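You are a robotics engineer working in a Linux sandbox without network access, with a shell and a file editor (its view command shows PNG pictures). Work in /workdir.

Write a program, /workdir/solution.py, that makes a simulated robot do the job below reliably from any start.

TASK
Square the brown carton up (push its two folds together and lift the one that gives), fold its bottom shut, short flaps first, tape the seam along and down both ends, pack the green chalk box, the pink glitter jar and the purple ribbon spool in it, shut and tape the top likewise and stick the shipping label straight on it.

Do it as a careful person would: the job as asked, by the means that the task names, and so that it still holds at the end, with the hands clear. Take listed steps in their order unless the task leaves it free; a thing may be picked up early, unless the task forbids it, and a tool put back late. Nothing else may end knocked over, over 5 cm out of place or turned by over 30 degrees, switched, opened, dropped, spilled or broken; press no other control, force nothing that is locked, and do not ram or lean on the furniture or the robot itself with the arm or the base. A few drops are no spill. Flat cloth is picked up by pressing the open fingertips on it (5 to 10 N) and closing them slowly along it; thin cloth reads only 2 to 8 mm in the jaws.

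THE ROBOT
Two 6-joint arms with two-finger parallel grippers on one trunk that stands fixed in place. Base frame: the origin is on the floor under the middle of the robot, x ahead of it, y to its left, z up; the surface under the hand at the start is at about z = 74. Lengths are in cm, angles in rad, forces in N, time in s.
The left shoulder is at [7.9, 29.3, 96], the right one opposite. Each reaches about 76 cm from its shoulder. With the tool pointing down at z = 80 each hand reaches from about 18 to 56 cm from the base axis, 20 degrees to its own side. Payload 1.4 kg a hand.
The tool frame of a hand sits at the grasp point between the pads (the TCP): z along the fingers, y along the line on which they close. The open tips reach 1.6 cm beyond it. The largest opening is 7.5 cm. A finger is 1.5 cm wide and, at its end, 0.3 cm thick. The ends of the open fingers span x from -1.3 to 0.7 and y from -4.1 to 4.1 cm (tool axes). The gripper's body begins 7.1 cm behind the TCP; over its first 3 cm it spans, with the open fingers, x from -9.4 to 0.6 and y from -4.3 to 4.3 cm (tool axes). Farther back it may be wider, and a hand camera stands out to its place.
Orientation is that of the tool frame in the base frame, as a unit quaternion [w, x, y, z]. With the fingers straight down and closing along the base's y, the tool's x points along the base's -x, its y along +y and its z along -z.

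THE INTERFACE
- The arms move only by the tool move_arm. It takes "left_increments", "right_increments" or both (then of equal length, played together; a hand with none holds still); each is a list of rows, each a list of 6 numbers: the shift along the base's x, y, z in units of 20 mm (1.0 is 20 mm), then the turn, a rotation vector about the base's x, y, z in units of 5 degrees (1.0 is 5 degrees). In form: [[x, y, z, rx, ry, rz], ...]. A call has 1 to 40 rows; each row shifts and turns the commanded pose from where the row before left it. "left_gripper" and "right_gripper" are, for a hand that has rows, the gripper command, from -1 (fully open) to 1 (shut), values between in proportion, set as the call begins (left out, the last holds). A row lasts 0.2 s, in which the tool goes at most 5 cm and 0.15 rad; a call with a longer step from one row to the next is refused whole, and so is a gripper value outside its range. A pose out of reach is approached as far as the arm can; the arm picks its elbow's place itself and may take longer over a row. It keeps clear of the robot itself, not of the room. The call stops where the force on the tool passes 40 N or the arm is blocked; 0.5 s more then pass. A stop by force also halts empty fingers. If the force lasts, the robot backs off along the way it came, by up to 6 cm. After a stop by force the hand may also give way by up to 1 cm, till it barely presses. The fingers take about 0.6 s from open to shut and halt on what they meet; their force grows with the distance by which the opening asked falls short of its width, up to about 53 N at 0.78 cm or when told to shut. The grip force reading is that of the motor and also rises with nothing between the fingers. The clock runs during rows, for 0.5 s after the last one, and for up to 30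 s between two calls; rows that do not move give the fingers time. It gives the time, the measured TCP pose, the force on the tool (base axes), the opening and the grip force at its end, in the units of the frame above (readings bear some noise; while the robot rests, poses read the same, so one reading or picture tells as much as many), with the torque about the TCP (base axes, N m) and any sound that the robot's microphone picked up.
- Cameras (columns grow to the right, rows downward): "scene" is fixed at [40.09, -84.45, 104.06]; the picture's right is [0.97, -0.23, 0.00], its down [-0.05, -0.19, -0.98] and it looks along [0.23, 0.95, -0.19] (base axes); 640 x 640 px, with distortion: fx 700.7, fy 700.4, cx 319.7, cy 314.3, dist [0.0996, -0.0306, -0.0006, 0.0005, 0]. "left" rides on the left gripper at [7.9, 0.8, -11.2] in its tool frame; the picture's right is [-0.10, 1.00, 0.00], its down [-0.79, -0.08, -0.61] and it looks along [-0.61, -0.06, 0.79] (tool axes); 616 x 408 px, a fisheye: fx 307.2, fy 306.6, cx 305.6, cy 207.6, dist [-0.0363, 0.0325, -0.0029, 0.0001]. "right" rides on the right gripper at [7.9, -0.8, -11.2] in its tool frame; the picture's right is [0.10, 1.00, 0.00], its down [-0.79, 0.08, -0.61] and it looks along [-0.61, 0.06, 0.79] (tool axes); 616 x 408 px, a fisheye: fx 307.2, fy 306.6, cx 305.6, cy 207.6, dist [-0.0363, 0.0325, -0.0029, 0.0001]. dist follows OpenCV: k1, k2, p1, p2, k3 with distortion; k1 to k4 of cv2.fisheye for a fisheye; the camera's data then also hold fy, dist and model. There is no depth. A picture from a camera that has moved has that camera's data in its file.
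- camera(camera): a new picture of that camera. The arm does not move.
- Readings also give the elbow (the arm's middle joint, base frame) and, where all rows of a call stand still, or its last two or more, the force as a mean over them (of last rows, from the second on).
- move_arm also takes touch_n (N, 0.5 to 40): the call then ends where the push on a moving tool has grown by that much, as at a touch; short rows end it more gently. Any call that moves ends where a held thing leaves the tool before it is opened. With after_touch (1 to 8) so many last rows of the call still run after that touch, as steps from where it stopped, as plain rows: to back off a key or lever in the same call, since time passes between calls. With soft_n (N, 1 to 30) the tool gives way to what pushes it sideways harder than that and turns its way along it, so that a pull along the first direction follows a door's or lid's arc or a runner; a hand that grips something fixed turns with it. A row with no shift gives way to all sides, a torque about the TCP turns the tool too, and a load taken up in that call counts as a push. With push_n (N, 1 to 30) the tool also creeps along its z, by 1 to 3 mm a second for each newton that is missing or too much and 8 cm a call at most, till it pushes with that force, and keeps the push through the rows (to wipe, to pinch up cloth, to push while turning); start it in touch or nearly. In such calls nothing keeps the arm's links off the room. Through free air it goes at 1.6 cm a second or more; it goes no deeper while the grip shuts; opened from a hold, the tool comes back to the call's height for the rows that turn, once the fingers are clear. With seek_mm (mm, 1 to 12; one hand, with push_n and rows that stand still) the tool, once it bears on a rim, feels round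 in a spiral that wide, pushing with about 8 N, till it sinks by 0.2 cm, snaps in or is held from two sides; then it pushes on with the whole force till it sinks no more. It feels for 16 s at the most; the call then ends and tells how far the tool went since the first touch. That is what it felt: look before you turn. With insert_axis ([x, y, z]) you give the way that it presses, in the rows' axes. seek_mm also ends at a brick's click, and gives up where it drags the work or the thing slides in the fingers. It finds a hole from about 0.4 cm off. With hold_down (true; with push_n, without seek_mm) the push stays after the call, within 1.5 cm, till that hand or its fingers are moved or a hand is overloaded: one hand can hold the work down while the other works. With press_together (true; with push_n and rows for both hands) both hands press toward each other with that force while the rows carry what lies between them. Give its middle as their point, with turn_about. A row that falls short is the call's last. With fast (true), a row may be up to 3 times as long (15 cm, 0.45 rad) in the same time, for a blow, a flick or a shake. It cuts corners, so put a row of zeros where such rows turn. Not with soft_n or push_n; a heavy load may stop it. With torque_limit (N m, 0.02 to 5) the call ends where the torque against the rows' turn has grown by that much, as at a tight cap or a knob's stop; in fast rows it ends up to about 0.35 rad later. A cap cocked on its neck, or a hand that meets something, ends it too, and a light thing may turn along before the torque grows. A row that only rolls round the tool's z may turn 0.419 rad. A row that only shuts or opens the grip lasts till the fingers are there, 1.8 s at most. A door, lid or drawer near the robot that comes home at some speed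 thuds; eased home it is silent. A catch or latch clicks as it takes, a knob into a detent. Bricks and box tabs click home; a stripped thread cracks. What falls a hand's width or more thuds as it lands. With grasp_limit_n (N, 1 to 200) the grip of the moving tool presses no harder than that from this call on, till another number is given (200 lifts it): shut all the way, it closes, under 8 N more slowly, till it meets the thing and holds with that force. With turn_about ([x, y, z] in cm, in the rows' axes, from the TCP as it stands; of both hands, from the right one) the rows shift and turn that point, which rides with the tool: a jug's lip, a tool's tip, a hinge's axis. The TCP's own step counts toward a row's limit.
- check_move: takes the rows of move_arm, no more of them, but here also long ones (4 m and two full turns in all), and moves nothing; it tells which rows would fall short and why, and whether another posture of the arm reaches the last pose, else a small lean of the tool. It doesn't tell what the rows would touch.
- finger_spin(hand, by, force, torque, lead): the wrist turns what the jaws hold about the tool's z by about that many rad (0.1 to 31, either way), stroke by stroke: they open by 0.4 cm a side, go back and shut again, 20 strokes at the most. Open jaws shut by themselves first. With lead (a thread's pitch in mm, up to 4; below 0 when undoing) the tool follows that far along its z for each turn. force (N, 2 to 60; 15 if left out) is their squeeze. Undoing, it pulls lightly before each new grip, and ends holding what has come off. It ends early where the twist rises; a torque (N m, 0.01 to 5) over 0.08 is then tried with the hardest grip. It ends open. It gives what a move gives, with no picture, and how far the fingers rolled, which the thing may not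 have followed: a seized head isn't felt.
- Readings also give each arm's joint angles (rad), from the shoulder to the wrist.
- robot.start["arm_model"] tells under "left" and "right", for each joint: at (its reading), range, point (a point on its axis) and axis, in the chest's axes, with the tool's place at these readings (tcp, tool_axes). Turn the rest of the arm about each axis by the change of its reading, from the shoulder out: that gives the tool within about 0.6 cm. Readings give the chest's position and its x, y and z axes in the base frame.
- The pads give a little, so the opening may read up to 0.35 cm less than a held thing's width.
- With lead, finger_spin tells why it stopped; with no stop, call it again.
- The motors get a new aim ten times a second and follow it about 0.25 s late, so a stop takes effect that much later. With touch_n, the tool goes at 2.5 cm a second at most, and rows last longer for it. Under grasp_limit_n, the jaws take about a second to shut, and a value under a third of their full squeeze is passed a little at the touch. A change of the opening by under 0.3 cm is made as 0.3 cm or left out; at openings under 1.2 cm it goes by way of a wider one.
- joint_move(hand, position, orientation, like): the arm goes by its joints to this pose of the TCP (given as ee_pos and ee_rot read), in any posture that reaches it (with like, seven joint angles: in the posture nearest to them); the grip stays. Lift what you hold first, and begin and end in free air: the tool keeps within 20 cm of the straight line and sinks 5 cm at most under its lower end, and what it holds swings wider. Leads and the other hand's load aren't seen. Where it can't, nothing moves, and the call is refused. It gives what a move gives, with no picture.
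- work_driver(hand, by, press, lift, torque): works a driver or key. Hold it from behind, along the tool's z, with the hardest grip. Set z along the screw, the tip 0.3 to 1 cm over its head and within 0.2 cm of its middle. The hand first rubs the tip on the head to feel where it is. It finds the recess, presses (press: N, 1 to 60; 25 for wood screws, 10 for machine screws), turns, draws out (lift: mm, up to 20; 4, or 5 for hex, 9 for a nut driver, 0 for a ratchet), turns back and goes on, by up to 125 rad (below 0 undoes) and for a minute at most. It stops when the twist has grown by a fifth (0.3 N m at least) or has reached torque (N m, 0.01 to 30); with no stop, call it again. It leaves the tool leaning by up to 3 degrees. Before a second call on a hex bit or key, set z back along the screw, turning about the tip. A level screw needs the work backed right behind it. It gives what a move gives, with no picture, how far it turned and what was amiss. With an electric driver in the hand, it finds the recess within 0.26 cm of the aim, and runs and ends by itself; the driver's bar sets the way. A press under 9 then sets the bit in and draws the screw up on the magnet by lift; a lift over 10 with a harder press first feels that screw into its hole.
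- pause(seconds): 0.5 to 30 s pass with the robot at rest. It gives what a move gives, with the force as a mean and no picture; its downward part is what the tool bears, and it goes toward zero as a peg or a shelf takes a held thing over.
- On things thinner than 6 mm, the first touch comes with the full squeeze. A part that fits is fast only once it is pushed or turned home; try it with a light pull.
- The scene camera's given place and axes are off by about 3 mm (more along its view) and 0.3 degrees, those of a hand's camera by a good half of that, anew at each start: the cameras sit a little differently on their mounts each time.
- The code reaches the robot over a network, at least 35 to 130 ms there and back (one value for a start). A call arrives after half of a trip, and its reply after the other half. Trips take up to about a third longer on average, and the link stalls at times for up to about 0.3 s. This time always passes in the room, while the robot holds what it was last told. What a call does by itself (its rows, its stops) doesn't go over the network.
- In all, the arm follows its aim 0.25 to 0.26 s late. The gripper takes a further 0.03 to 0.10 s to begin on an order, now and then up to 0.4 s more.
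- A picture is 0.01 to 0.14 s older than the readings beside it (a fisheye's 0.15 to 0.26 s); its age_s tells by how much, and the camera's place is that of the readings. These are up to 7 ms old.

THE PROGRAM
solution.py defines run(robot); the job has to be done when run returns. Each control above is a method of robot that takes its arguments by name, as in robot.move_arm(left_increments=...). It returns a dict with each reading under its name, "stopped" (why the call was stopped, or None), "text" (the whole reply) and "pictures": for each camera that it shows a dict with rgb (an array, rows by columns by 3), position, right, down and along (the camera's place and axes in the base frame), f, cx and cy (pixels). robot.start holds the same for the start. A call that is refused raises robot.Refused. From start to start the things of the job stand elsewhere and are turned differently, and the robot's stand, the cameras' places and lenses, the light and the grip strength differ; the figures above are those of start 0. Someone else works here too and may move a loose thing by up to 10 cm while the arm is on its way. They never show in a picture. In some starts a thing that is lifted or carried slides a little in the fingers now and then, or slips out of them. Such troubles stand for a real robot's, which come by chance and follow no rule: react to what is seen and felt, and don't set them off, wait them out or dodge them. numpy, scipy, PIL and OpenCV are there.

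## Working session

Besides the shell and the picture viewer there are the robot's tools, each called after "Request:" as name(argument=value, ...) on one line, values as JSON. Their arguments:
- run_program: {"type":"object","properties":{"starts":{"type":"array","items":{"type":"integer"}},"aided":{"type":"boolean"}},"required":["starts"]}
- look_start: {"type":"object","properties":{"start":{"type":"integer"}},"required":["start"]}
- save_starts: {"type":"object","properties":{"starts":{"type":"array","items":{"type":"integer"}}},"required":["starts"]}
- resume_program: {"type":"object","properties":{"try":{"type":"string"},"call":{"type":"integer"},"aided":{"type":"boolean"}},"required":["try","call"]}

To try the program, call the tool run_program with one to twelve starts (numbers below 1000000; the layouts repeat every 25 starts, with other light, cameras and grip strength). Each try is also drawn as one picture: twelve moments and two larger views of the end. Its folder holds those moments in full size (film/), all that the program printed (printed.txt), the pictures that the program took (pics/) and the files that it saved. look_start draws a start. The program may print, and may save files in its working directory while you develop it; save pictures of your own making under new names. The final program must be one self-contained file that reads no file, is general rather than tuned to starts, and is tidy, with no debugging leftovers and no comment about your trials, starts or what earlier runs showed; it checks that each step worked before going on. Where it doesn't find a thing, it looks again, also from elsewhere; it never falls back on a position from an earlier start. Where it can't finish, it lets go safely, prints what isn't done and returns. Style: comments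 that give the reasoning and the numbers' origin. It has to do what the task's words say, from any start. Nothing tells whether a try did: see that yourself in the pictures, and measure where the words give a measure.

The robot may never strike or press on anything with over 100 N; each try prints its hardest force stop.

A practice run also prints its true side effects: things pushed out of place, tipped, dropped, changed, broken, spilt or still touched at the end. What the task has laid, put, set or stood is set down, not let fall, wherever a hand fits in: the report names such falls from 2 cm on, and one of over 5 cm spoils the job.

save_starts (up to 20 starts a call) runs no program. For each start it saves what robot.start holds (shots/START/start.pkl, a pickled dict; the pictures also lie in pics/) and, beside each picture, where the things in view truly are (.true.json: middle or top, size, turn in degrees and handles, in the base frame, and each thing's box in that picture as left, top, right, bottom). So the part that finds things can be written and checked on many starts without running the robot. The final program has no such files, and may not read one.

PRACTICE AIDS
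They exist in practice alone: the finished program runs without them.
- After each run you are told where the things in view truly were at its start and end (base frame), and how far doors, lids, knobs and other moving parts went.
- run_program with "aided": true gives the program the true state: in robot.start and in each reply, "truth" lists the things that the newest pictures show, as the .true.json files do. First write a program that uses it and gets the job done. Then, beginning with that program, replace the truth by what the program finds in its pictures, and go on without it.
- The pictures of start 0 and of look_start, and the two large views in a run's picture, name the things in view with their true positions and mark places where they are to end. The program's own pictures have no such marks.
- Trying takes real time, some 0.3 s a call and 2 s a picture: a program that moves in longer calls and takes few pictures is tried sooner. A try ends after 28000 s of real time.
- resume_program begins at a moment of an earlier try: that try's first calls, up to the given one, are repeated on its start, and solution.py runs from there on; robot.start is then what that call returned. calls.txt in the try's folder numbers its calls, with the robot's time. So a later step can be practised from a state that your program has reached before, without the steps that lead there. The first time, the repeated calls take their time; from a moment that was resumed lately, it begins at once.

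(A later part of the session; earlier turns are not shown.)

```bash
cd /workdir; wc -l src/*; cat /tmp/e1.py; cat tools/sub.py; cat build.py
```

```text
   131 src/00_head.py
   277 src/10_arm.py
   165 src/15_room.py
   135 src/20_view.py
   114 src/22_fit.py
    91 src/25_shapes.py
   104 src/28_look.py
   131 src/30_calib.py
   104 src/35_carton.py
   147 src/38_square.py
   132 src/40_box.py
   110 src/50_flaps.py
   144 src/60_tape.py
   111 src/70_pack.py
    77 src/75_label.py
   155 src/80_plan.py
   167 src/90_main.py
   126 src/dev.py
  2421 total
exec(open('/workdir/tools/sub.py').read())
sub('10_arm.py','''                # The robot has moved its commanded pose back to the tool.
                for side in told:
''','''                # The robot has moved its commanded pose back to the tool; after a stop, in both arms.
                for side in SIDES if self.reply["stopped"] else told:
''')
sub('10_arm.py','''    def settle(self, *sides''','''    def catch_up(self, side):
        """In free air, a lag beyond what friction explains (0.5 cm, 2.5 degrees) means that the robot's
        commanded pose is not the one on record: it cuts it short unsaid at the end of its reach."""
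        arm = self.arms[side]
        meant, got = forward(side, arm.joints(arm.aim)[0]), self.reading(side)
        if not alike(meant, got, 0.5, 2.5):
            note("  catch up", self.robot.n, side, got.p - meant.p, np.degrees(log(got.R @ meant.R.T)))  # DEV
            arm.told = Pose(arm.told.p + got.p - meant.p, got.R @ meant.R.T @ arm.told.R)
            self.play({side: [arm.aim] * 3})

    def settle(self, *sides''')
between('15_room.py','''        try:
            return rig.play({side: path[1:]}''',None,'''        try:
            rig.play({side: path[1:]}, {side: gap}, rest=rest)
            return rig.catch_up(side)
        except Halted as why:
            if "would meet" not in str(why):
                raise
            reached = np.argmin([np.abs(inverse(side, step)[0] - rig.arms[side].read).max() for step in path])
            rig.play({side: path[:max(1, reached)][::-1]})
    raise Trouble("an arm would meet the robot")


def back_off(rig):
    """Ends all pushing and takes the hands out of touch; what they carry stays held."""
    def try_step(side, pose):
        with suppress(Halted):
            if rig.margin(side, pose) > 0.03:
                rig.go(side, pose, speed=1)

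    for arm in rig.arms.values():
        arm.aim, arm.push, arm.trim = arm.where(), NO_PUSH, np.zeros(6)
    with suppress(Halted):
        rig.play({side: [rig.aim(side)] * 2 for side in SIDES})
    for side, arm in rig.arms.items():
        if not arm.holds and clearances(rig, side)(arm.read)[2:].min() < 1.5:
            with suppress(Halted):
                rig.grip(side, rig.gap(side) + 3, grasp_limit_n=200)
            try_step(side, arm.aim + -3 * arm.aim.R[:, 2])
    for _, side in product(range(7), SIDES):
        if clearances(rig, side)(rig.arms[side].read)[1:].min() < 1.5:
            # Straight up, unless another way leads farther off the robot itself.
            from_robot = clearances(rig, side, ignore=("table", *rig.room))
            steps = [(eased(rig, side, rig.aim(side) + 3 * unit(way)), unit(way)[2]) for way in product((-1, 0, 1), (-1, 0, 1), (0, 1)) if any(way)]
            try_step(side, max(steps, key=lambda step: min(3, from_robot(inverse(side, step[0])[0])[1:].min()) + step[1])[0])
''')
sub('00_head.py','from copy import copy\n','from contextlib import suppress\nfrom copy import copy\n')
def sub(f,a,b,n=1):
    f='/workdir/src/'+f if not f.startswith('/') else f
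    s=open(f).read(); assert s.count(a)>=1,(f,a); open(f,'w').write(s.replace(a,b) if n==0 else s.replace(a,b,n))
def between(f,a,b,new):
    f='/workdir/src/'+f if not f.startswith('/') else f
    s=open(f).read(); i=s.index(a); j=s.index(b,i+1) if b else len(s); open(f,'w').write(s[:i]+new+s[j:])
#!/usr/bin/env python3
"""build.py [exp file] [run folder:checkpoint name]  -> solution.py (dev build)"""
import sys,glob,base64,pickle,os
os.chdir('/workdir')
exp=sys.argv[1] if len(sys.argv)>1 else 'exp.py'
s=''.join(open(f).read() for f in sorted(glob.glob('src/[0-9]*.py')))+open('src/dev.py').read()
ck='None'
if len(sys.argv)>2:
    run,name=sys.argv[2].split(':'); d=sorted(glob.glob(f'runs/{run}*'),key=len)[0]; raw=open(f'{d}/ckpt_{name}.pkl','rb').read()
    ck=repr(base64.b64encode(raw).decode()); print('resume',os.path.basename(d),'call',pickle.loads(raw)[0])
s+=f'CKPT={ck}\n'+open(exp).read()
compile(s,'solution.py','exec'); open('solution.py','w').write(s)
```

```bash
cd /workdir; cat src/00_head.py src/10_arm.py
```

```text
"""Square, tape, pack, seal and label a shipping carton with two soft arms."""
from copy import copy
from itertools import islice, product

import cv2
import numpy as np
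from scipy.ndimage import gaussian_filter, map_coordinates, maximum_filter, minimum_filter, uniform_filter
from scipy.optimize import least_squares, minimize
from scipy.signal import fftconvolve
from scipy.spatial.distance import cdist
from scipy.spatial.transform import Rotation

TABLE = 74.0  # height of the work top, cm
SIDES = {"left": 1, "right": -1}  # the sign of y on each arm's side
OTHER = {"left": "right", "right": "left"}


class Trouble(Exception):
    """A step did not work."""


class Halted(Trouble):
    """The robot ended a move early: it met something, or lost what it held."""


# ---------------------------------------------------------------- geometry

def vec(*values):
    return np.array(values, float)


X, Y, Z = np.eye(3)
NO_PUSH = np.zeros(3)
DOWN = np.diag([-1.0, 1.0, -1.0])  # fingers down, closing along the base's y


def unit(v):
    v = np.asarray(v, float)
    return v / np.linalg.norm(v)


def exp(v):
    """Rotation matrix of a rotation vector (rad)."""
    return cv2.Rodrigues(np.asarray(v, float).copy())[0]


def log(R):
    return Rotation.from_matrix(R).as_rotvec()


def rot(axis, degrees):
    return exp(unit(axis) * np.radians(degrees))


def sind(degrees):
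    return np.sin(np.radians(degrees))


def cosd(degrees):
    return np.cos(np.radians(degrees))


def heading(v):
    return np.degrees(np.arctan2(v[1], v[0]))


def wrap(degrees, period=360.0):
    return (degrees + period / 2) % period - period / 2


def axes(z, x=None, y=None):
    """Tool orientation with the fingers along z, and x (or y) as near as can be to the one given."""
    z = unit(z)
    if x is not None:
        x = unit(x - z * (x @ z))
        return np.column_stack([x, np.cross(z, x), z])
    y = unit(y - z * (y @ z))
    return np.column_stack([np.cross(y, z), y, z])


class Pose:
    """A frame: origin p and axes R (columns). a @ b chains frames; a(points) maps points."""

    def __init__(self, p=(0, 0, 0), R=np.eye(3)):
        self.p, self.R = np.array(p, float), np.array(R, float)

    def __matmul__(self, other):
        return Pose(self(other.p), self.R @ other.R)

    def __call__(self, points):
        return np.asarray(points, float) @ self.R.T + self.p

    def __add__(self, shift):
        return Pose(self.p + shift, self.R)

    def inv(self):
        return Pose(-self.R.T @ self.p, self.R.T)

    def turned(self, R, about):
        return Pose(about + R @ (self.p - about), R @ self.R)

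    def toward(self, other, t):
        return Pose(self.p + t * (other.p - self.p), exp(t * log(other.R @ self.R.T)) @ self.R)


TIP = vec(-0.1, 0, 1.6)  # middle of the shut fingertips in the tool frame


def tip_at(point, R, tip=TIP):
    """The tool pose that has its fingertips (or another point of it) at point."""
    return Pose(point - R @ tip, R)


def aslant(bearing, lean):
    """Tool axes with the fingers down and the camera's side toward bearing; the hand leans that
    way by lean degrees."""
    out = rot(Z, bearing) @ X
    return axes(-out * sind(lean) - Z * cosd(lean), x=out)


def flat(x, y, yaw, z=TABLE):
    return Pose((x, y, z), rot(Z, yaw))


def numbers_of(pose):
    """x, y and heading of a level frame."""
    return vec(*pose.p[:2], heading(pose.R[:, 0]))


def alike(a, b, cm, degrees):
    return np.linalg.norm(a.p - b.p) < cm and np.degrees(np.linalg.norm(log(a.R @ b.R.T))) < degrees


# ---------------------------------------------------------------- the arms
# Link lengths and joint ranges are those of robot.start["arm_model"], reduced to
# the six joints that move: turret, shoulder, elbow, wrist pitch, wrist swing, roll.

UPPER, FORE, FORE_BEND = 26.4, np.hypot(24.5, 6.0), np.arctan2(6.0, 24.5)
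WRIST, HAND, HAND_SIDE = 7.4, 16.63, 4.4
LOW = vec(-2.583, -1.536, 0.035, -1.536, 0.035, -2.059)
HIGH = vec(3.019, 2.059, 3.054, 1.536, 3.107, 2.059)
AHEAD = np.array([[0, 0, 1.0], [0, 1, 0], [-1, 0, 0]])  # the tool with a straight wrist
# The servos act as springs (N m/rad: force reading against lag) with dry friction
# (N m: lag at rest times stiffness). Both are fed forward.
STIFFNESS = vec(80, 80, 80, 10, 10, 10)
FRICTION = vec(0.33, 1.05, 0.8, 0.105, 0.095, 0.07)
# Beyond the encoders the links bend (rad per N m) and have a little play (rad).
BENDING = np.radians([0.1, 0.11, 0.06, 0.45, 0.45, 0.45])
PLAY = np.radians([0.16, 0.04, 0.04, 0.03, 0.07, 0.0])
CAMERA = vec(7.9, 0, -11.2)  # about where a hand's camera sits in the tool frame


def inverse(side, pose):
    """Joint angles for a tool pose, and how far (rad) they are from any limit (< 0: no reach)."""
    g, R = SIDES[side], pose.R
    w = pose.p - HAND * R[:, 2] - HAND_SIDE * R[:, 0] - (6, 30 * g, 96)
    turret = np.arctan2(w[1], w[0])
    c, s = np.cos(turret), np.sin(turret)
    M = np.array([[c, s, 0], [-s, c, 0], [0, 0, 1]]) @ R @ AHEAD.T
    swing, roll = np.arcsin(np.clip(M[1, 0], -1, 1)), np.arctan2(-M[1, 2], M[1, 1])
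    pitch = (np.arctan2(-M[2, 0], M[0, 0]) + np.pi / 2) % (2 * np.pi) - np.pi / 2
    r, h = np.hypot(w[0], w[1]) - 2 - WRIST * np.cos(pitch), w[2] + WRIST * np.sin(pitch)
    span = np.hypot(r, h)
    bend = np.arccos(np.clip((span ** 2 - UPPER ** 2 - FORE ** 2) / (2 * UPPER * FORE), -1, 1))
    shoulder = np.arctan2(r, h) - np.arctan2(FORE * np.sin(bend), UPPER + FORE * np.cos(bend))
    elbow = bend + FORE_BEND
    q = vec(-g * turret, shoulder, elbow, pitch + np.pi / 2 - shoulder - elbow,
            np.pi / 2 + g * swing, -g * roll)
    return q, min((q - LOW).min(), (HIGH - q).min(), (UPPER + FORE - span) / 10)


def chain(side, q):
    """The tool pose, and a point on each joint's axis and its direction."""
    g = SIDES[side]
    out, across = vec(np.cos(q[0]), -g * np.sin(q[0]), 0), vec(g * np.sin(q[0]), np.cos(q[0]), 0)
    base = vec(6, 30 * g, 96)
    shoulder = base + 2 * out
    elbow = shoulder + UPPER * (np.sin(q[1]) * out + np.cos(q[1]) * Z)
    lean = q[1] + q[2] - FORE_BEND
    wrist = elbow + FORE * (np.sin(lean) * out + np.cos(lean) * Z)
    lean = q[1] + q[2] + q[3]
    ahead = np.sin(lean) * out + np.cos(lean) * Z
    up = np.cross(ahead, across)
    hub = wrist + WRIST * ahead
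    z = np.sin(q[4]) * ahead - g * np.cos(q[4]) * across
    y0 = np.cross(up, z)
    x, y = -np.cos(q[5]) * up - g * np.sin(q[5]) * y0, np.cos(q[5]) * y0 - g * np.sin(q[5]) * up
    pose = Pose(hub + HAND * z + HAND_SIDE * x, np.column_stack([x, y, z]))
    return (pose, np.array([base, shoulder, elbow, wrist, hub, hub]),
            np.array([-g * Z, across, across, across, g * up, -g * z]))


def forward(side, q):
    return chain(side, q)[0]


def torques(side, q, force, point):
    """Joint torques (N m) of a force (N, base axes) at a point of the tool (tool frame)."""
    pose, points, directions = chain(side, q)
    return (np.cross(pose(point) - points, force) * directions).sum(1) / 100


def own_weight(side, q):
    """Joint torques of the arm's own weight; rough masses, as they only scale BENDING."""
    pose, points, directions = chain(side, q)
    places = [points[1:3].mean(0), points[2:4].mean(0), points[3:5].mean(0), points[4],
              points[4] + 7 * pose.R[:, 2]]
    total = np.zeros(6)
    for carried_by, mass, place in zip((2, 3, 4, 4, 6), (1.4, 1.0, 0.45, 0.35, 0.75), places):
        moment = (np.cross(place - points, -9.81 * mass * Z) * directions).sum(1) / 100
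        total[:carried_by] += moment[:carried_by]
    return total


class Arm:
    """One arm: what it is told, where it is meant to be, and how its readings err."""

    def __init__(self, side):
        self.side = side
        self.error = np.zeros(15)  # joint zeros (rad), hand mount (cm, rad), arm's foot (cm)
        self.told = None  # the robot's commanded pose
        self.aim = None  # where the tool is truly meant to be
        self.read = None  # joint readings at the last reply
        self.way = np.zeros(6)  # way in which each joint last went, -1 to 1
        self.trim = np.zeros(6)  # what settling has added to the joint commands
        self.weight, self.weight_at = 0.0, np.zeros(3)  # N, and its place in the tool frame
        self.holds = None  # the name of what the hand carries, and the grip on it
        self.held = np.zeros((0, 4))  # balls (tool frame) round that
        self.push, self.push_at = np.zeros(3), TIP  # force that the tool is to exert

    def load(self, q, push):
        return (torques(self.side, q, -self.weight * Z, self.weight_at)
                - torques(self.side, q, push, self.push_at))

    def flex(self, q, push):
        return BENDING * (own_weight(self.side, q) + self.load(q, push)) - PLAY * self.way

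    def true_pose(self, q, flex, error=None):
        e = self.error if error is None else error
        return forward(self.side, q + e[:6] + flex) @ Pose(e[6:9], exp(e[9:12])) + e[12:]

    def where(self):
        return self.true_pose(self.read, self.flex(self.read, self.push))

    def joints(self, pose, push=None):
        """The readings at which the tool is truly at pose, and their margin to the limits."""
        e = self.error
        q, margin = inverse(self.side, (pose + -e[12:]) @ Pose(e[6:9], exp(e[9:12])).inv())
        reach = margin if q[2] < FORE_BEND + 0.6 else 1.0
        q = q - e[:6] - self.flex(q, self.push if push is None else push)
        return q, min(reach, (q - LOW).min(), (HIGH - q).min())

    def command(self, q, push):
        """Joint commands that hold the readings q against friction and load."""
        return q + self.trim + (FRICTION * self.way - self.load(q, push)) / STIFFNESS


class Rig:
    """Moves both arms in true coordinates."""

    def __init__(self, robot):
        self.robot = robot
        self.arms = {side: Arm(side) for side in SIDES}
        self.things = {}  # name -> where each thing was last seen or put
        self.room = {}  # name -> the block that it takes up
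        self.greys = {}  # camera -> the table's colour in its last picture
        self.scene_error = Pose()  # where the fixed camera is, from where it is said to be
        self.sounds = ""  # all that the microphone has picked up
        self.take(robot.start)
        for side, arm in self.arms.items():
            arm.told, arm.aim = self.reading(side), arm.where()

    def reading(self, side):
        w, x, y, z = self.reply[side + "_ee_rot"]
        return Pose(self.reply[side + "_ee_pos"], Rotation.from_quat([x, y, z, w]).as_matrix())

    def take(self, reply):
        self.reply = reply
        self.sounds += " ".join(str(text) for name, text in reply.items() if "hear" in name)
        for side, arm in self.arms.items():
            arm.read = inverse(side, self.reading(side))[0]

    def where(self, side):
        return self.arms[side].where()

    def aim(self, side):
        return self.arms[side].aim

    def gap(self, side):
        return self.reply[side + "_finger_gap"]

    def margin(self, side, pose):
        return self.arms[side].joints(pose)[1]

    def play(self, paths, gaps=None, pushes=None, rest=0, **options):
        """Runs paths (side -> a pose for each row). gaps: jaw openings, cm. pushes: forces that
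        the tools are to exert by the last row."""
        count = max(len(path) for path in paths.values())
        told = {}
        for side, path in paths.items():
            arm = self.arms[side]
            first, last = arm.push, np.asarray((pushes or {}).get(side, arm.push), float)
            before, told[side] = arm.joints(arm.aim)[0], []
            for k in range(count + rest):
                push = first + (last - first) * min(1, (k + 1) / count)
                q = arm.joints(path[min(k, len(path) - 1)], push)[0]
                arm.way = np.clip(arm.way + (q - before) / 0.002, -1, 1)
                before = q
                told[side].append(forward(side, np.clip(arm.command(q, push), LOW + 0.015, HIGH - 0.015)))
            arm.aim, arm.push = path[-1], last
        self.send(told, gaps, **options)

    def send(self, told, gaps=None, **options):
        rows = {side: [] for side in told}
        for poses in zip(*told.values()):
            steps = {}
            for side, pose in zip(told, poses):
                arm = self.arms[side]
                steps[side] = np.r_[pose.p - arm.told.p, log(pose.R @ arm.told.R.T)]
                arm.told = pose
            # A row may go 5 cm and 0.15 rad at most; longer ones are split.
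            parts = max(int(max(np.linalg.norm(s[:3]) / 4.9, np.linalg.norm(s[3:]) / 0.148)) + 1
                        for s in steps.values())
            for side, step in steps.items():
                rows[side] += [(np.r_[step[:3] / 2, np.degrees(step[3:]) / 5] / parts).tolist()] * parts
        for first in range(0, len(rows[side]), 40):
            call = dict(options)
            for side in told:
                call[side + "_increments"] = rows[side][first:first + 40]
                if gaps and gaps.get(side) is not None:
                    call[side + "_gripper"] = float(np.clip(1 - 2 * gaps[side] / 7.5, -1, 1))
            self.take(self.robot.move_arm(**call))
            why = self.reply["stopped"] or " ".join(
                str(text) for name, text in self.reply.items() if "out of reach" in name)
            if why:
                # The robot has moved its commanded pose back to the tool.
                for side in told:
                    arm = self.arms[side]
                    arm.told, arm.trim, arm.way = self.reading(side), np.zeros(6), np.zeros(6)
                    arm.aim = arm.where()
                raise Halted(why)

    def line(self, side, *poses, speed=2.0, spin=0.1, start=None):
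        """Straight path through poses, at speed cm and spin rad a row."""
        path, a = [], start or self.aim(side)
        for b in poses:
            n = int(np.ceil(max(np.linalg.norm(b.p - a.p) / speed, np.linalg.norm(log(b.R @ a.R.T)) / spin, 1)))
            path += [a.toward(b, k / n) for k in range(1, n + 1)]
            a = b
        return path

    def swing(self, side, pose, speed=3.5, spin=0.13, start=None):
        """Path on which the joints turn evenly: it never leaves their ranges."""
        a, b = inverse(side, start or self.aim(side))[0], inverse(side, pose)[0]
        fine = [forward(side, a + (b - a) * t) for t in np.linspace(0, 1, 9)]
        n = 8 * max(max(np.linalg.norm(v.p - u.p) / speed, np.linalg.norm(log(v.R @ u.R.T)) / spin)
                    for u, v in zip(fine, fine[1:]))
        n = max(1, int(np.ceil(n)))
        return [forward(side, a + (b - a) * k / n) for k in range(1, n)] + [pose]

    def go(self, side, *poses, speed=2.0, spin=0.1, gap=None, push=None, **options):
        self.play({side: self.line(side, *poses, speed=speed, spin=spin)}, {side: gap},
                         None if push is None else {side: push}, **options)

    def shift(self, side, by, **options):
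        self.go(side, self.aim(side) + np.asarray(by, float), **options)

    def grip(self, side, gap, **options):
        self.play({side: [self.aim(side)]}, {side: gap}, rest=2, **options)

    def lag(self, side, point=TIP):
        """How far a point of the tool is from where it is meant to be."""
        return self.where(side)(point) - self.aim(side)(point)

    def settle(self, *sides, within=0.12, point=TIP, tries=3):
        """In free air: trims the joint commands till the tools are where they are meant to be."""
        for _ in range(tries):
            told = {}
            for side in sides:
                if np.linalg.norm(self.lag(side, point)) > within:
                    arm = self.arms[side]
                    q = arm.joints(arm.aim)[0]
                    miss = q - arm.read
                    way = np.where(np.abs(miss) > 0.0015, np.sign(miss), arm.way)
                    # A joint that must go on is told to go farther; one that must turn back
                    # has its friction fed the other way, and keeps half of what it overshot.
                    arm.trim += np.where(np.abs(miss) > 0.0015, np.where(way * arm.way > 0, 1.0, 0.3), 0) * miss
                    arm.way = way
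                    told[side] = [forward(side, np.clip(arm.command(q, arm.push), LOW + 0.015, HIGH - 0.015))] * 2
            if not told:
                break
            self.send(told)

    def look(self, name):
        """A picture, with a hand camera's place made good by the arm's calibration."""
        picture = self.robot.camera(camera=name)["pictures"][name]
        view = View(picture, self.arms.get(name), self.reading(name) if name in SIDES else None)
        if name not in SIDES:
            view.pose = view.pose @ self.scene_error
        for side, arm in self.arms.items():
            hand = placed(self.where(side), hand_balls(self.gap(side)))
            links, count = arm_balls(side, arm.read, np.zeros((0, 4))), len(FINGER_BALLS)
            view.hide([hand[:count], hand[count:2 * count], hand[2 * count:2 * count + 9], placed(self.where(side), arm.held)])
            if side != name:
                view.hide([hand[2 * count:], links[:4], links[3:10], links[9:]])
        view.balance(self.greys.get(name))
        self.greys[name] = view.grey
        return view
```

```bash
cd /workdir; cat src/15_room.py
```

```text
# ---------------------------------------------------------------- keeping clear
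# Arms are clouds of balls (x, y, z, radius), measured on pictures of one hand taken by the
# other; everything else is a block: a pose and half sizes.

PALM_BALLS = np.array([(x, y, -7.4, 1.9) for x in (-0.8, -4.3, -7.8) for y in (-2.9, 0, 2.9)]
                      + [(-4.4, 0, z, 3.1) for z in (-10.5, -13.5, -16.5)]
                      + [(-7.5, 0, -10, 2.0), (1, 0, -12.5, 1), (3.5, 0, -12.5, 1), (6, 0, -12.5, 1), (8.7, 0, -12.2, 2.0)])
FINGER_BALLS = np.array([(0.2, 0.1, 1.1, 0.5), (-0.8, 0.1, 1.1, 0.5), (-0.1, 0.3, -0.3, 0.85), (-1.5, 0.3, -0.3, 0.85),
                         (-0.4, 0.7, -2.2, 1.2), (-2.6, 0.7, -2.2, 1.2), (-0.6, 1.2, -5, 1.5), (-3, 1.2, -4.7, 1.5),
                         (-5.6, 1.2, -5.3, 1.5), (-8.1, 1.2, -6, 1.5)])
# The slab that carries both arms, with the margin that the robot keeps from it, their turrets and the table.
FIXED = {"stand": (Pose((2, 0, 86.5)), vec(12.7, 42, 3.5)), "table": (Pose((60, 0, TABLE - 20)), vec(40, 99, 20)),
         **{side + " turret": (Pose((7, 30 * g, 95)), vec(7, 7, 7)) for side, g in SIDES.items()}}


def hand_balls(gap):
    finger = FINGER_BALLS + (0, gap / 2, 0, 0)
    return np.vstack([finger, finger * (1, -1, 1, 1), PALM_BALLS])


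def placed(pose, balls):
    return np.column_stack([pose(balls[:, :3]), balls[:, 3]])


def arm_balls(side, q, hand):
    """The hand's balls (tool frame), placed, then 4 of the wrist, 6 of the forearm and 4 of the upper
    arm. These are fitted to where check_move says that the arms would meet."""
    pose, (_, shoulder, elbow, wrist, hub, _), directions = chain(side, q)
    motor, end = hub + 6 * SIDES[side] * directions[4], wrist + 2 * unit(np.cross(wrist - elbow, directions[2]))
    links = np.vstack([motor, np.linspace(hub, wrist, 3), np.linspace(end, elbow, 7)[1:], np.linspace(elbow, shoulder, 6)[1:-1]])
    return np.vstack([placed(pose, hand), np.column_stack([links, [3.7, 3.8, 4.4, 5.2] + [3.8] * 10])])


def to_block(balls, pose, half):
    beyond = np.abs((balls[:, :3] - pose.p) @ pose.R) - half
    return (np.linalg.norm(np.maximum(beyond, 0), axis=1) + np.minimum(beyond.max(1), 0) - balls[:, 3]).min()


def to_balls(a, b):
    return (cdist(a[:, :3], b[:, :3]) - a[:, 3:] - b[:, 3]).min()


def from_trunk(balls):
    return min(to_block(balls, *block) for name, block in FIXED.items() if name != "table")


def clearances(rig, side, gap=None, ignore=()):
    """A function of the joint angles: the distances from that arm to the other and to each block."""
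    def balls(side, gap):
        return np.vstack([hand_balls(max(rig.gap(side), gap or 0)), rig.arms[side].held])

    other = OTHER[side]
    hand, there = balls(side, gap), arm_balls(other, inverse(other, rig.aim(other))[0], balls(other, 0))
    blocks = [block for name, block in {**FIXED, **rig.room}.items() if name not in ignore]
    if "other arm" in ignore:
        there = there[-1:]

    def distances(q):
        here = arm_balls(side, q, hand)
        # The wrist stays well ahead of the turret's axis and of the robot: else the posture flips.
        wrist = here[len(hand) + 1:len(hand) + 4, :2] - (6, 30 * SIDES[side])
        ahead = min((wrist @ (np.cos(q[0]), -SIDES[side] * np.sin(q[0]))).min() - 9, wrist[0, 0])
        arms = min(to_balls(here, there), to_balls(here[:len(hand)], here[-4:])) - 1
        return np.array([ahead, arms] + [to_block(here[:-4], *block) for block in blocks])

    return distances


def route(distances, first, last, raised, berth):
    """Joint angles to pass on a free way: straight, else over the top by way of the raised
    postures (one list for each end), else where two random trees meet."""
    # An end that is nearer to something than berth sets its own bound.
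    least = np.minimum(berth, np.minimum(distances(first), distances(last)) - 0.2)

    def free(a, b):
        parts = np.linspace(0, 1, int(np.abs(b - a).max() / 0.05) + 2)[1:]
        return all((distances(a + (b - a) * t) >= least).all() for t in np.r_[parts[::-4], parts])

    trees = [[[end]] + [[end, q] for q in ups if free(end, q)] for end, ups in zip((first, last), raised)]
    ways = sorted((a + b[::-1] for a in trees[0] for b in trees[1]), key=lambda way: np.abs(np.diff(way, axis=0)).sum())
    for way in ways:
        if all(free(a, b) for a, b in zip(way, way[1:])):
            return way[1:]
    random = np.random.default_rng(0)
    for k in range(2000):
        mine, others = trees[k % 2], trees[1 - k % 2]
        branch = mine[random.integers(len(mine))]
        q = branch[-1] + random.normal(0, (0.15, 0.2, 0.2, 0.25, 0.25, 0.25)) + 0.15 * (others[0][0] - branch[-1])
        q = np.clip(q, LOW + 0.12, HIGH - 0.12)
        if q[2] < FORE_BEND + 0.3 or not free(branch[-1], q):
            continue
        mine.append(branch + [q])
        near = min(others, key=lambda b: np.abs(b[-1] - q).max())
        if free(q, near[-1]):
            way = (mine[-1] + near[::-1])[::1 if k % 2 == 0 else -1]
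            kept, i = [], 0
            while i < len(way) - 1:
                i = next(j for j in range(len(way) - 1, i, -1) if j == i + 1 or free(way[i], way[j]))
                kept.append(way[i])
            return kept
    raise Trouble("found no free way for an arm")


def eased(rig, side, pose):
    """pose, leaning toward the shoulder as far as the wrist needs: high up it cannot point down."""
    across = np.cross(pose.p - (6, 30 * SIDES[side], 0), Z)
    leans = (pose.turned(rot(across, angle), pose.p) for angle in range(0, 60, 2))
    return next((lean for lean in leans if rig.margin(side, lean) > 0.08), pose)


def ease(rig, side, poses, gap=7.5, ignore=()):
    """How comfortably an arm takes all these poses: the least of its distance from things (cm)
    and its joints' margin (tenths of a rad)."""
    least = 10 * min(rig.margin(side, pose) for pose in poses)
    if least > 0:
        distances = clearances(rig, side, gap, ignore)
        least = min(least, *(distances(inverse(side, pose)[0]).min() for pose in poses))
    return least


def rise(rig, side, by, **options):
    rig.go(side, *[eased(rig, side, rig.aim(side) + h * Z) for h in np.linspace(0, by, int(by / 3) + 2)[1:]], **options)


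def travel(rig, side, pose, gap=None, rest=0, speed=3.2):
    """Takes one hand to pose through free air."""
    def raised(pose):
        q = inverse(side, pose)[0]
        ups = [inverse(side, pose + rise * Z) for rise in (4, 8, 14, 20)]
        return [up for up, margin in ups if margin > 0.1] + [q - (0, tilt, 0, 0, 0, 0) for tilt in (0.25, 0.5)]

    here = rig.aim(side)
    rig.arms[side].trim = np.zeros(6)  # it held for the last posture only
    # 2 cm covers the lag of the soft arms. If the robot finds that too near to itself, a wider way is taken.
    for berth in (2.0, 4.0, 6.0):
        path = [here]
        for q in route(clearances(rig, side, gap), inverse(side, here)[0], inverse(side, pose)[0], (raised(here), raised(pose)), berth):
            path += rig.swing(side, forward(side, q), speed=speed, start=path[-1])
        try:
            return rig.play({side: path[1:]}, {side: gap}, rest=rest)
        except Halted as why:
            if "would meet" not in str(why) or berth > 5:
                raise
            reached = np.argmin([np.abs(inverse(side, step)[0] - rig.arms[side].read).max() for step in path])
            rig.play({side: path[:max(1, reached)][::-1]})


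def back_off(rig):
    """Ends all pushing and lifts the hands out of touch; what they carry stays held."""
    for arm in rig.arms.values():
        arm.aim, arm.push, arm.trim = arm.where(), NO_PUSH, np.zeros(6)
    rig.play({side: [rig.aim(side)] * 2 for side in SIDES})
    for side, arm in rig.arms.items():
        for k in range(7):
            if clearances(rig, side)(arm.read)[2:].min() > 1.5:
                break
            if k == 0 and not arm.holds:
                rig.grip(side, rig.gap(side) + 3, grasp_limit_n=200)
                step = arm.aim + -3 * arm.aim.R[:, 2]
            else:
                step = eased(rig, side, arm.aim + 3 * Z)
            if rig.margin(side, step) > 0.03:
                rig.go(side, step, speed=1)
```

```bash
cd /workdir; python3 /tmp/e1.py && echo ok; cat src/28_look.py src/35_carton.py src/38_square.py
```

```text
ok


# ---------------------------------------------------------------- looking for things

PARK = {side: Pose((27, 52 * g, 99), rot(Y, -20) @ DOWN) for side, g in SIDES.items()}
GAZE = unit((-0.34, 0, 0.94))  # a line of sight (tool axes) that passes clear over the fingers


def vantages(rig, side, target, distances, tilts, through=()):
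    """Joint angles, line of sight and tool pose of the ways in which a hand's camera can look at
    target from those distances and angles to the vertical, unhindered but by the blocks in through."""
    blocks = [block for name, block in rig.room.items() if name not in through]
    clear, found = clearances(rig, side), []
    for distance, tilt, bearing in product(distances, tilts, range(0, 360, 30)):
        ray = rot(Z, bearing) @ vec(sind(tilt), 0, -cosd(tilt))
        sight = np.array([(*target - back * ray, 1.0) for back in np.arange(3, distance, 1.5)])
        if all(to_block(sight, *block) > 0 for block in blocks):
            for roll in range(0, 360, 30):
                pose = tip_at(target - distance * ray, rot(ray, roll) @ axes(ray, x=X) @ axes(GAZE, x=X).T, CAMERA)
                q, margin = inverse(side, pose)
                if margin > 0.17 and clear(q).min() > 2:
                    found.append((q, ray, pose))
    return found


def look_from(rig, side, pose):
    travel(rig, side, pose, rest=2)
    return rig.look(side)


def outlooks(rig, side, target, distances=(24, 32, 42), tilts=(10, 30, 50), through=()):
    """Pictures of target, one after the other, each from the handiest place not yet tried."""
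    options = vantages(rig, side, target, distances, tilts, through)
    while options:
        _, ray, pose = min(options, key=lambda option: np.abs(option[0] - rig.arms[side].read).sum())
        options = [option for option in options if option[1] @ ray < cosd(25)]
        yield look_from(rig, side, pose)


def block_at(name, pose):
    return pose @ BLOCKS[name][0], BLOCKS[name][1]


def put(rig, name, pose):
    if name not in SHAPES:
        pose = Pose(pose.p)  # round things have no heading
    rig.things[name], rig.room[name] = pose, block_at(name, pose)


def recognise(rig, views, name, area=EVERYWHERE):
    """Notes a thing's place if the views show it. A true fit agrees in 60 to 80 % of the pixels
    or of the rim (print and glare take the rest), a chance one in under 35 %."""
    pose, quality = search(views, name, area, [block for other, block in rig.room.items() if other != name])
    note("  sees", name, pose and numbers_of(pose), quality, len(views))  # DEV
    if quality > 0.4:
        if name in ("flat carton", "chalk box") and name in rig.things and pose.R[:, 0] @ rig.things[name].R[:, 0] < 0:
            pose = pose @ Pose(R=rot(Z, 180))  # their outlines look the same from both ends
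        put(rig, name, pose)
    return quality > 0.4


def find(rig, name, side):
    """Looks for a thing round its last place, then all over the table."""
    if name in rig.things:
        middle, views = rig.things[name](CLUES[name][1] if name in CLUES else 2 * Z), []
        for view in islice(outlooks(rig, side, middle, through=[name]), 4):
            views.append(view)
            if len(views) > 1 and recognise(rig, views, name, (middle[:2] - 16, middle[:2] + 16)):
                return rig.things[name]
    views = []
    for side, g in SIDES.items():
        park(rig, OTHER[side])
        for x, y in product((40, 60), (5, 30, 55)):
            views += islice(outlooks(rig, side, vec(x, g * y - 15, TABLE + 3), through=["unseen"]), 1)
    if not recognise(rig, views, name):
        raise Trouble(f"the {name} is not to be found")
    return rig.things[name]


def park(rig, side):
    if not alike(rig.aim(side), PARK[side], 3, 10):
        travel(rig, side, PARK[side])


def close_in(rig, side, name, choose, gap, hover=6.0):
    """Takes the open hand over a thing and looks once more, as someone may have moved it
    meanwhile. choose(thing's pose) gives the grip in its frame. Returns its pose and the grip."""
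    for _ in range(4):
        before = rig.things[name]
        grip = choose(before)
        travel(rig, side, eased(rig, side, before @ grip + hover * Z), gap=gap, rest=2)
        view = rig.look(side)
        if name in SHAPES:
            now, quality = refine([view], name, [before])
        else:
            now, quality = search([view], name, (before.p[:2] - 5, before.p[:2] + 5))
        note("  hover", name, now and numbers_of(before.inv() @ now), quality)  # DEV
        if quality > 0.35 and alike(now, before, 1.5, 8):
            put(rig, name, now)
            return now, grip
        if alike(find(rig, name, side), before, 0.7, 4):
            travel(rig, side, eased(rig, side, before @ grip + hover * Z), gap=gap)
            return rig.things[name], grip
    raise Trouble(f"the {name} does not stay in its place")


# ---------------------------------------------------------------- the squared carton
# Its place is a frame on the table under its middle: x along the seams and toward the left
# arm, y toward the robot. Its working end faces up, or, while it lies, the robot.

HALF = vec(10.35, 7.33, 5.28)  # half of the shut carton's outer size
FLAP = 7.0
CREASE = 5.1  # from the middle to the long flaps' creases; the short ones' are 0.4 nearer
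OPEN_HALF = CREASE + FLAP


class Carton:
    def __init__(self, place):
        self.place, self.lying, self.shear = place, True, 0.0
        self.flaps = np.zeros(4)  # at the working end: left, right, near, far; 0 is open, 90 shut
        self.taped, self.sealed = False, False  # whether that end is taped, and whether the other is
        self.was = None  # the carton as it was before a move that has not been checked yet

    def expect(self, **state):
        """Notes what the move that now begins should make of it."""
        self.was = copy(self)
        vars(self).update(state)

    def middle(self):
        return self.place + Z * (HALF[1] * cosd(self.shear) if self.lying else HALF[2] if self.sealed else OPEN_HALF)

    def lid(self):
        """The frame level with the creases of the upper long flaps."""
        return self.middle() + CREASE * Z

    def top(self):
        """The frame on the upper face of the shut flaps."""
        return self.middle() + HALF[2] * Z

    def parts(self):
        body = self.middle() @ Pose(R=rot(X, -90 * self.lying))
        along, across, sheets = 10.3 * X, 7.3 * vec(sind(self.shear), cosd(self.shear), 0), []
        for out, side, crease, angle in zip((along, -along, across, -across), (across, across, along, along),
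                                            (4.7, 4.7, CREASE, CREASE), self.flaps):
            sheets.append([out + g * side + z * Z for g in (1, -1) for z in (CREASE, -CREASE)])
            for end, angle in ((1, angle), (-1, 90 * self.sealed)):
                flap = FLAP * (end * Z * cosd(angle) - unit(out) * sind(angle))
                sheets.append([out + g * (side - 0.65 * unit(side)) + end * crease * Z + t * flap for g in (1, -1) for t in (0, 1)])
        return [(body(sheet), "card") for sheet in sheets]

    def block(self):
        corners = self.place.inv()(np.vstack([sheet for sheet, _ in self.parts()]))
        return self.place @ Pose((corners.max(0) + corners.min(0)) / 2), np.ptp(corners, axis=0) / 2

    def fitted(self, views):
        """A copy with place, shear and flaps corrected to the outline in the views, and how well it fits."""
        def model(x, y, yaw, shear):
            seen.place, seen.shear = flat(x, y, yaw), shear
            return seen.parts()

        def with_flap(k, angle):
            seen.flaps[k] = angle
            # A flap that is seen against card only keeps the angle it is meant to have.
            return sum(patch.evidence(seen.parts()) for patch in patches) - 3 * abs(angle - self.flaps[k])

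        seen, patches = copy(self), patches_of(views, self.middle().p, 25)
        seen.flaps, seen.was = self.flaps.copy(), None
        numbers, _ = fit(patches, model, [(*numbers_of(self.place), self.shear)], vec(3, 3, 10, 8))
        if not self.lying:
            numbers[2] = 100 + wrap(numbers[2] - 100, 180)  # standing, it looks the same from both sides
        model(*numbers)
        for k in range(0 if self.taped else 4):
            seen.flaps[k] = max(range(-20, 101, 5), key=lambda angle: with_flap(k, angle))
        numbers, quality = fit(patches, model, [numbers], vec(0.7, 0.7, 3, 3))
        model(*numbers)
        return seen, quality


def see_carton(rig, carton):
    """Measures the carton from the fixed camera and from each free hand; returns the pictures.
    Its last move may have failed, so it is also tried as it was before."""
    rig.room["carton"] = carton.block()
    hands = [outlooks(rig, side, carton.middle().p, (37, 45), (35, 55), ["carton"]) for side in SIDES if not rig.arms[side].holds]
    views = []
    for _ in range(3):
        views = [view for hand in hands for view in islice(hand, 1)] + [rig.look("scene")] + views[:len(hands)]
        seen, quality = max((guess.fitted(views) for guess in (carton, carton.was) if guess), key=lambda found: found[1])
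        compare(rig, seen, quality, views)  # DEV
        if quality > 0.72:
            vars(carton).update(vars(seen))
            rig.room["carton"] = carton.block()
            return views
    raise Trouble("the carton does not look as it should")


def confirm(rig, carton):
    """With the hands about to touch it: makes sure that nobody has moved the carton meanwhile."""
    seen, patches = copy(carton), patches_of([rig.look("scene")], carton.middle().p, 25)

    def model(x, y, yaw):
        seen.place = flat(x, y, yaw)
        return seen.parts()

    if patches:
        numbers, quality = fit(patches, model, [numbers_of(carton.place)], vec(3, 3, 10))
        note("  confirm", numbers - numbers_of(carton.place), quality, agreement(patches, carton.parts()))  # DEV
        if quality > agreement(patches, carton.parts()) + 0.12:
            raise Trouble("the carton has been moved")


# ---------------------------------------------------------------- squaring

def measure_flat(rig):
    """The flat carton's place, to a millimetre or two, from its outline in both hands' pictures."""
    carton = rig.things["flat carton"]
    views = [view for side in SIDES for view in islice(outlooks(rig, side, carton.p, (32, 40, 48), through=["flat carton"]), 1)]
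    if not recognise(rig, views + [rig.look("scene")], "flat carton"):
        find(rig, "flat carton", "right")
    carton = rig.things["flat carton"]
    matches = [(view, match) for view in views if (match := match_flat(view, carton))]
    if matches:
        def misses(numbers):
            return np.concatenate([((view.project(flat(*numbers)(points)) - pixels) * normals).sum(1) for view, (points, pixels, normals) in matches])

        put(rig, "flat carton", flat(*least_squares(misses, numbers_of(carton)).x))
    showflat(rig, len(matches))  # DEV
    return rig.things["flat carton"]


def confirm_flat(rig):
    carton = rig.things["flat carton"]
    if not alike(refine([rig.look("scene")], "flat carton", [carton])[0], carton, 2.5, 8):
        raise Trouble("the flat carton has been moved")


def sliding_way(now, goal):
    """The flat carton is first shifted, then turned on the spot."""
    shifted = Pose(goal.p, now.R)
    return [a.toward(b, t) for a, b in ((now, shifted), (shifted, goal)) for t in (0.25, 0.5, 0.75, 1)]


def drag_flat(rig, goal):
    """Presses fingertips on the flat carton, where they grip better than the table does, and slides
    it toward goal. One hand shifts it; it takes two, far apart, to turn it, by 40 degrees at a time."""
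    now = rig.things["flat carton"]
    if np.linalg.norm(goal.p - now.p) > 4:
        goal, spots = Pose(goal.p, now.R), [{"right": vec(x, y, 0.6)} for x, y in ((0, 0), (7, 0), (-7, 0), (0, 6), (0, -6))]
    else:
        goal = Pose(goal.p, rot(Z, np.clip(heading(now.R.T @ goal.R[:, 0]), -40, 40)) @ now.R)
        spots = [{side: vec(g * x, g * y, 0.6) for side, g in SIDES.items()}
                 for x, y in product((-14, -8, 8, 14), (-9, 0, 9)) if (now.R @ (x, y, 0))[1] > 7]
    way = [now.toward(goal, t) for t in np.linspace(0, 1, 5)]

    def best_grip(side, spot):
        grips = [(min(1.2, ease(rig, side, [pose @ grip for pose in way[::2]], 0, ("flat carton", "table"))) - abs(lean) / 100, grip)
                 for lean in (0, 15, 30, 45) for grip in (tip_at(spot, aslant(bearing, lean)) for bearing in range(0, 360, 30))]
        return max(grips, key=lambda option: option[0])

    def merit(grips):
        lever = np.linalg.norm(grips["right"][1](TIP)[:2])
        return min(score for score, _ in grips.values()) + lever * (0.06 if len(grips) > 1 else -0.02)

    for side in SIDES:
        park(rig, side)
    grips = max(({side: best_grip(side, spot) for side, spot in option.items()} for option in spots), key=merit)
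    grips = {side: grip for side, (_, grip) in grips.items()}

    def move(poses, up=0.0, speed=1.0, **options):
        paths = {side: rig.line(side, *[pose @ grip + up * Z for pose in poses], speed=speed, spin=0.06) for side, grip in grips.items()}
        count = max(map(len, paths.values()))
        rig.play({side: [path[k * len(path) // count] for k in range(count)] for side, path in paths.items()}, **options)

    for side, grip in grips.items():
        travel(rig, side, eased(rig, side, now @ grip + 4 * Z), gap=0)
    confirm_flat(rig)
    move([now], speed=0.7)
    move([now] * 3, pushes=dict.fromkeys(grips, -4.5 * Z))
    put(rig, "flat carton", goal)
    move(way[1:], rest=2)
    move([goal] * 2, pushes=dict.fromkeys(grips, NO_PUSH))
    move([goal], 4)


FOLD = 17.35  # from the flat carton's middle to the middle of a fingertip that touches a fold


def fold_tool(side, x, z):
    """Fingertips at a fold, in the flat carton's frame: the hand slants away from the carton, one
    finger above the other, so that the raised fold lodges between their tips."""
    g = SIDES[side]
    return tip_at(vec(x, 0, z), rot(Z, 10 * g) @ axes(vec(-g, 0, -1), x=Y))


def rising_fold(angle, x=-FOLD, z=0.0):
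    """The right hand where the raised fold is when the short walls (14 cm) stand at that angle."""
    return fold_tool("right", x + 14 * (1 - cosd(angle)), z + 14 * sind(angle))


def square_up(rig):
    """The left hand backs the low fold; the right pushes the other toward it and lifts it. Returns
    the carton as it should then lie."""
    flat_carton = rig.things["flat carton"]
    u = flat_carton.R[:, 0]

    def both(x, z, **options):
        rig.play({side: rig.line(side, flat_carton @ fold_tool(side, x[side], z[side]), speed=0.4) for side in SIDES}, **options)

    def tips():
        return {side: flat_carton.inv()(rig.where(side)(TIP)) for side in SIDES}

    def arc(first, last, force, sink, backed=True):
        angles = np.linspace(first, last, int(abs(last - first) / 4) + 2)[1:]
        path = [flat_carton @ rising_fold(a, x["right"] + (a > 90), floor["right"] - sink) for a in angles]
        rig.play({"right": path, "left": [rig.aim("left")]}, pushes={"right": force, "left": backed * (-(force @ u) * u - 2 * Z)})
        st(rig, f"arc {last}"); angles_(rig)  # DEV

    x = {side: g * (FOLD + 0.9) for side, g in SIDES.items()}
    for side, gap in (("left", 0), ("right", 0.7)):
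        travel(rig, side, flat_carton @ fold_tool(side, x[side], 5), gap=gap)
    both(x, dict.fromkeys(SIDES, 2.0))
    rig.settle(*SIDES)
    confirm_flat(rig)
    # The table gives the tips' true height. They stay pressed on it, lest they ride up onto the
    # card, while the right one slides the carton against the left.
    down = dict.fromkeys(SIDES, -0.8)
    both(x, down, pushes={"left": -2 * Z})
    floor = {side: tip[2] for side, tip in tips().items()}
    st(rig, "table"); note(tips())  # DEV
    x["right"] = tips()["left"][0] - 2 * FOLD + 0.6
    both(x, down)
    st(rig, "touch"); note(tips())  # DEV
    touching = tips()
    if any(tip[2] > floor[side] + 0.3 for side, tip in touching.items()):
        raise Trouble("a fingertip rides on the carton")
    # The folds give from about 12 N on, and need 10 N till the walls stand at 40 degrees.
    both(x, down, pushes={"left": -16 * u - 3 * Z, "right": 15 * u - Z}, rest=4)
    st(rig, "push"); note(tips())  # DEV
    x = {side: tip[0] for side, tip in touching.items()}
    for first, last, force in ((0, 10, 16), (10, 22, 15), (22, 40, 10), (40, 60, 4), (60, 90, 2)):
        arc(first, last, force * unit(u * (20 + 14 * cosd(last)) - Z * 14 * sind(last)), 0.5 + min(1, last / 60))
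        if np.linalg.norm(rig.lag("right")) > 4.5:
            raise Trouble("the carton did not open")
    # Creases spring back by two fifths, so the walls are bent on to 135 degrees and held there.
    # For that the right fingers straddle the fold and press down, and the left hand makes way.
    rig.go("right", flat_carton @ rising_fold(90, x["right"] + 1, floor["right"] + 0.3), gap=3.5, speed=0.5, rest=1)
    arc(90, 91, u - 8 * Z, 0.9)
    arc(91, 102, u - 10 * Z, 0.9)
    rig.go("left", rig.aim("left") + (4 * u + Z), push=NO_PUSH)
    rig.go("left", rig.aim("left") + (4 * u + 9 * Z))
    arc(102, 124, -7 * Z, 0.9, backed=False)
    rig.robot.pause(seconds=30)
    arc(124, 85, NO_PUSH, 0.9, backed=False)
    rig.shift("right", 4 * Z - 4 * u)
    del rig.room["flat carton"]
    return Carton(flat_carton @ Pose((x["left"] - 10.6, 0, 0)))
```

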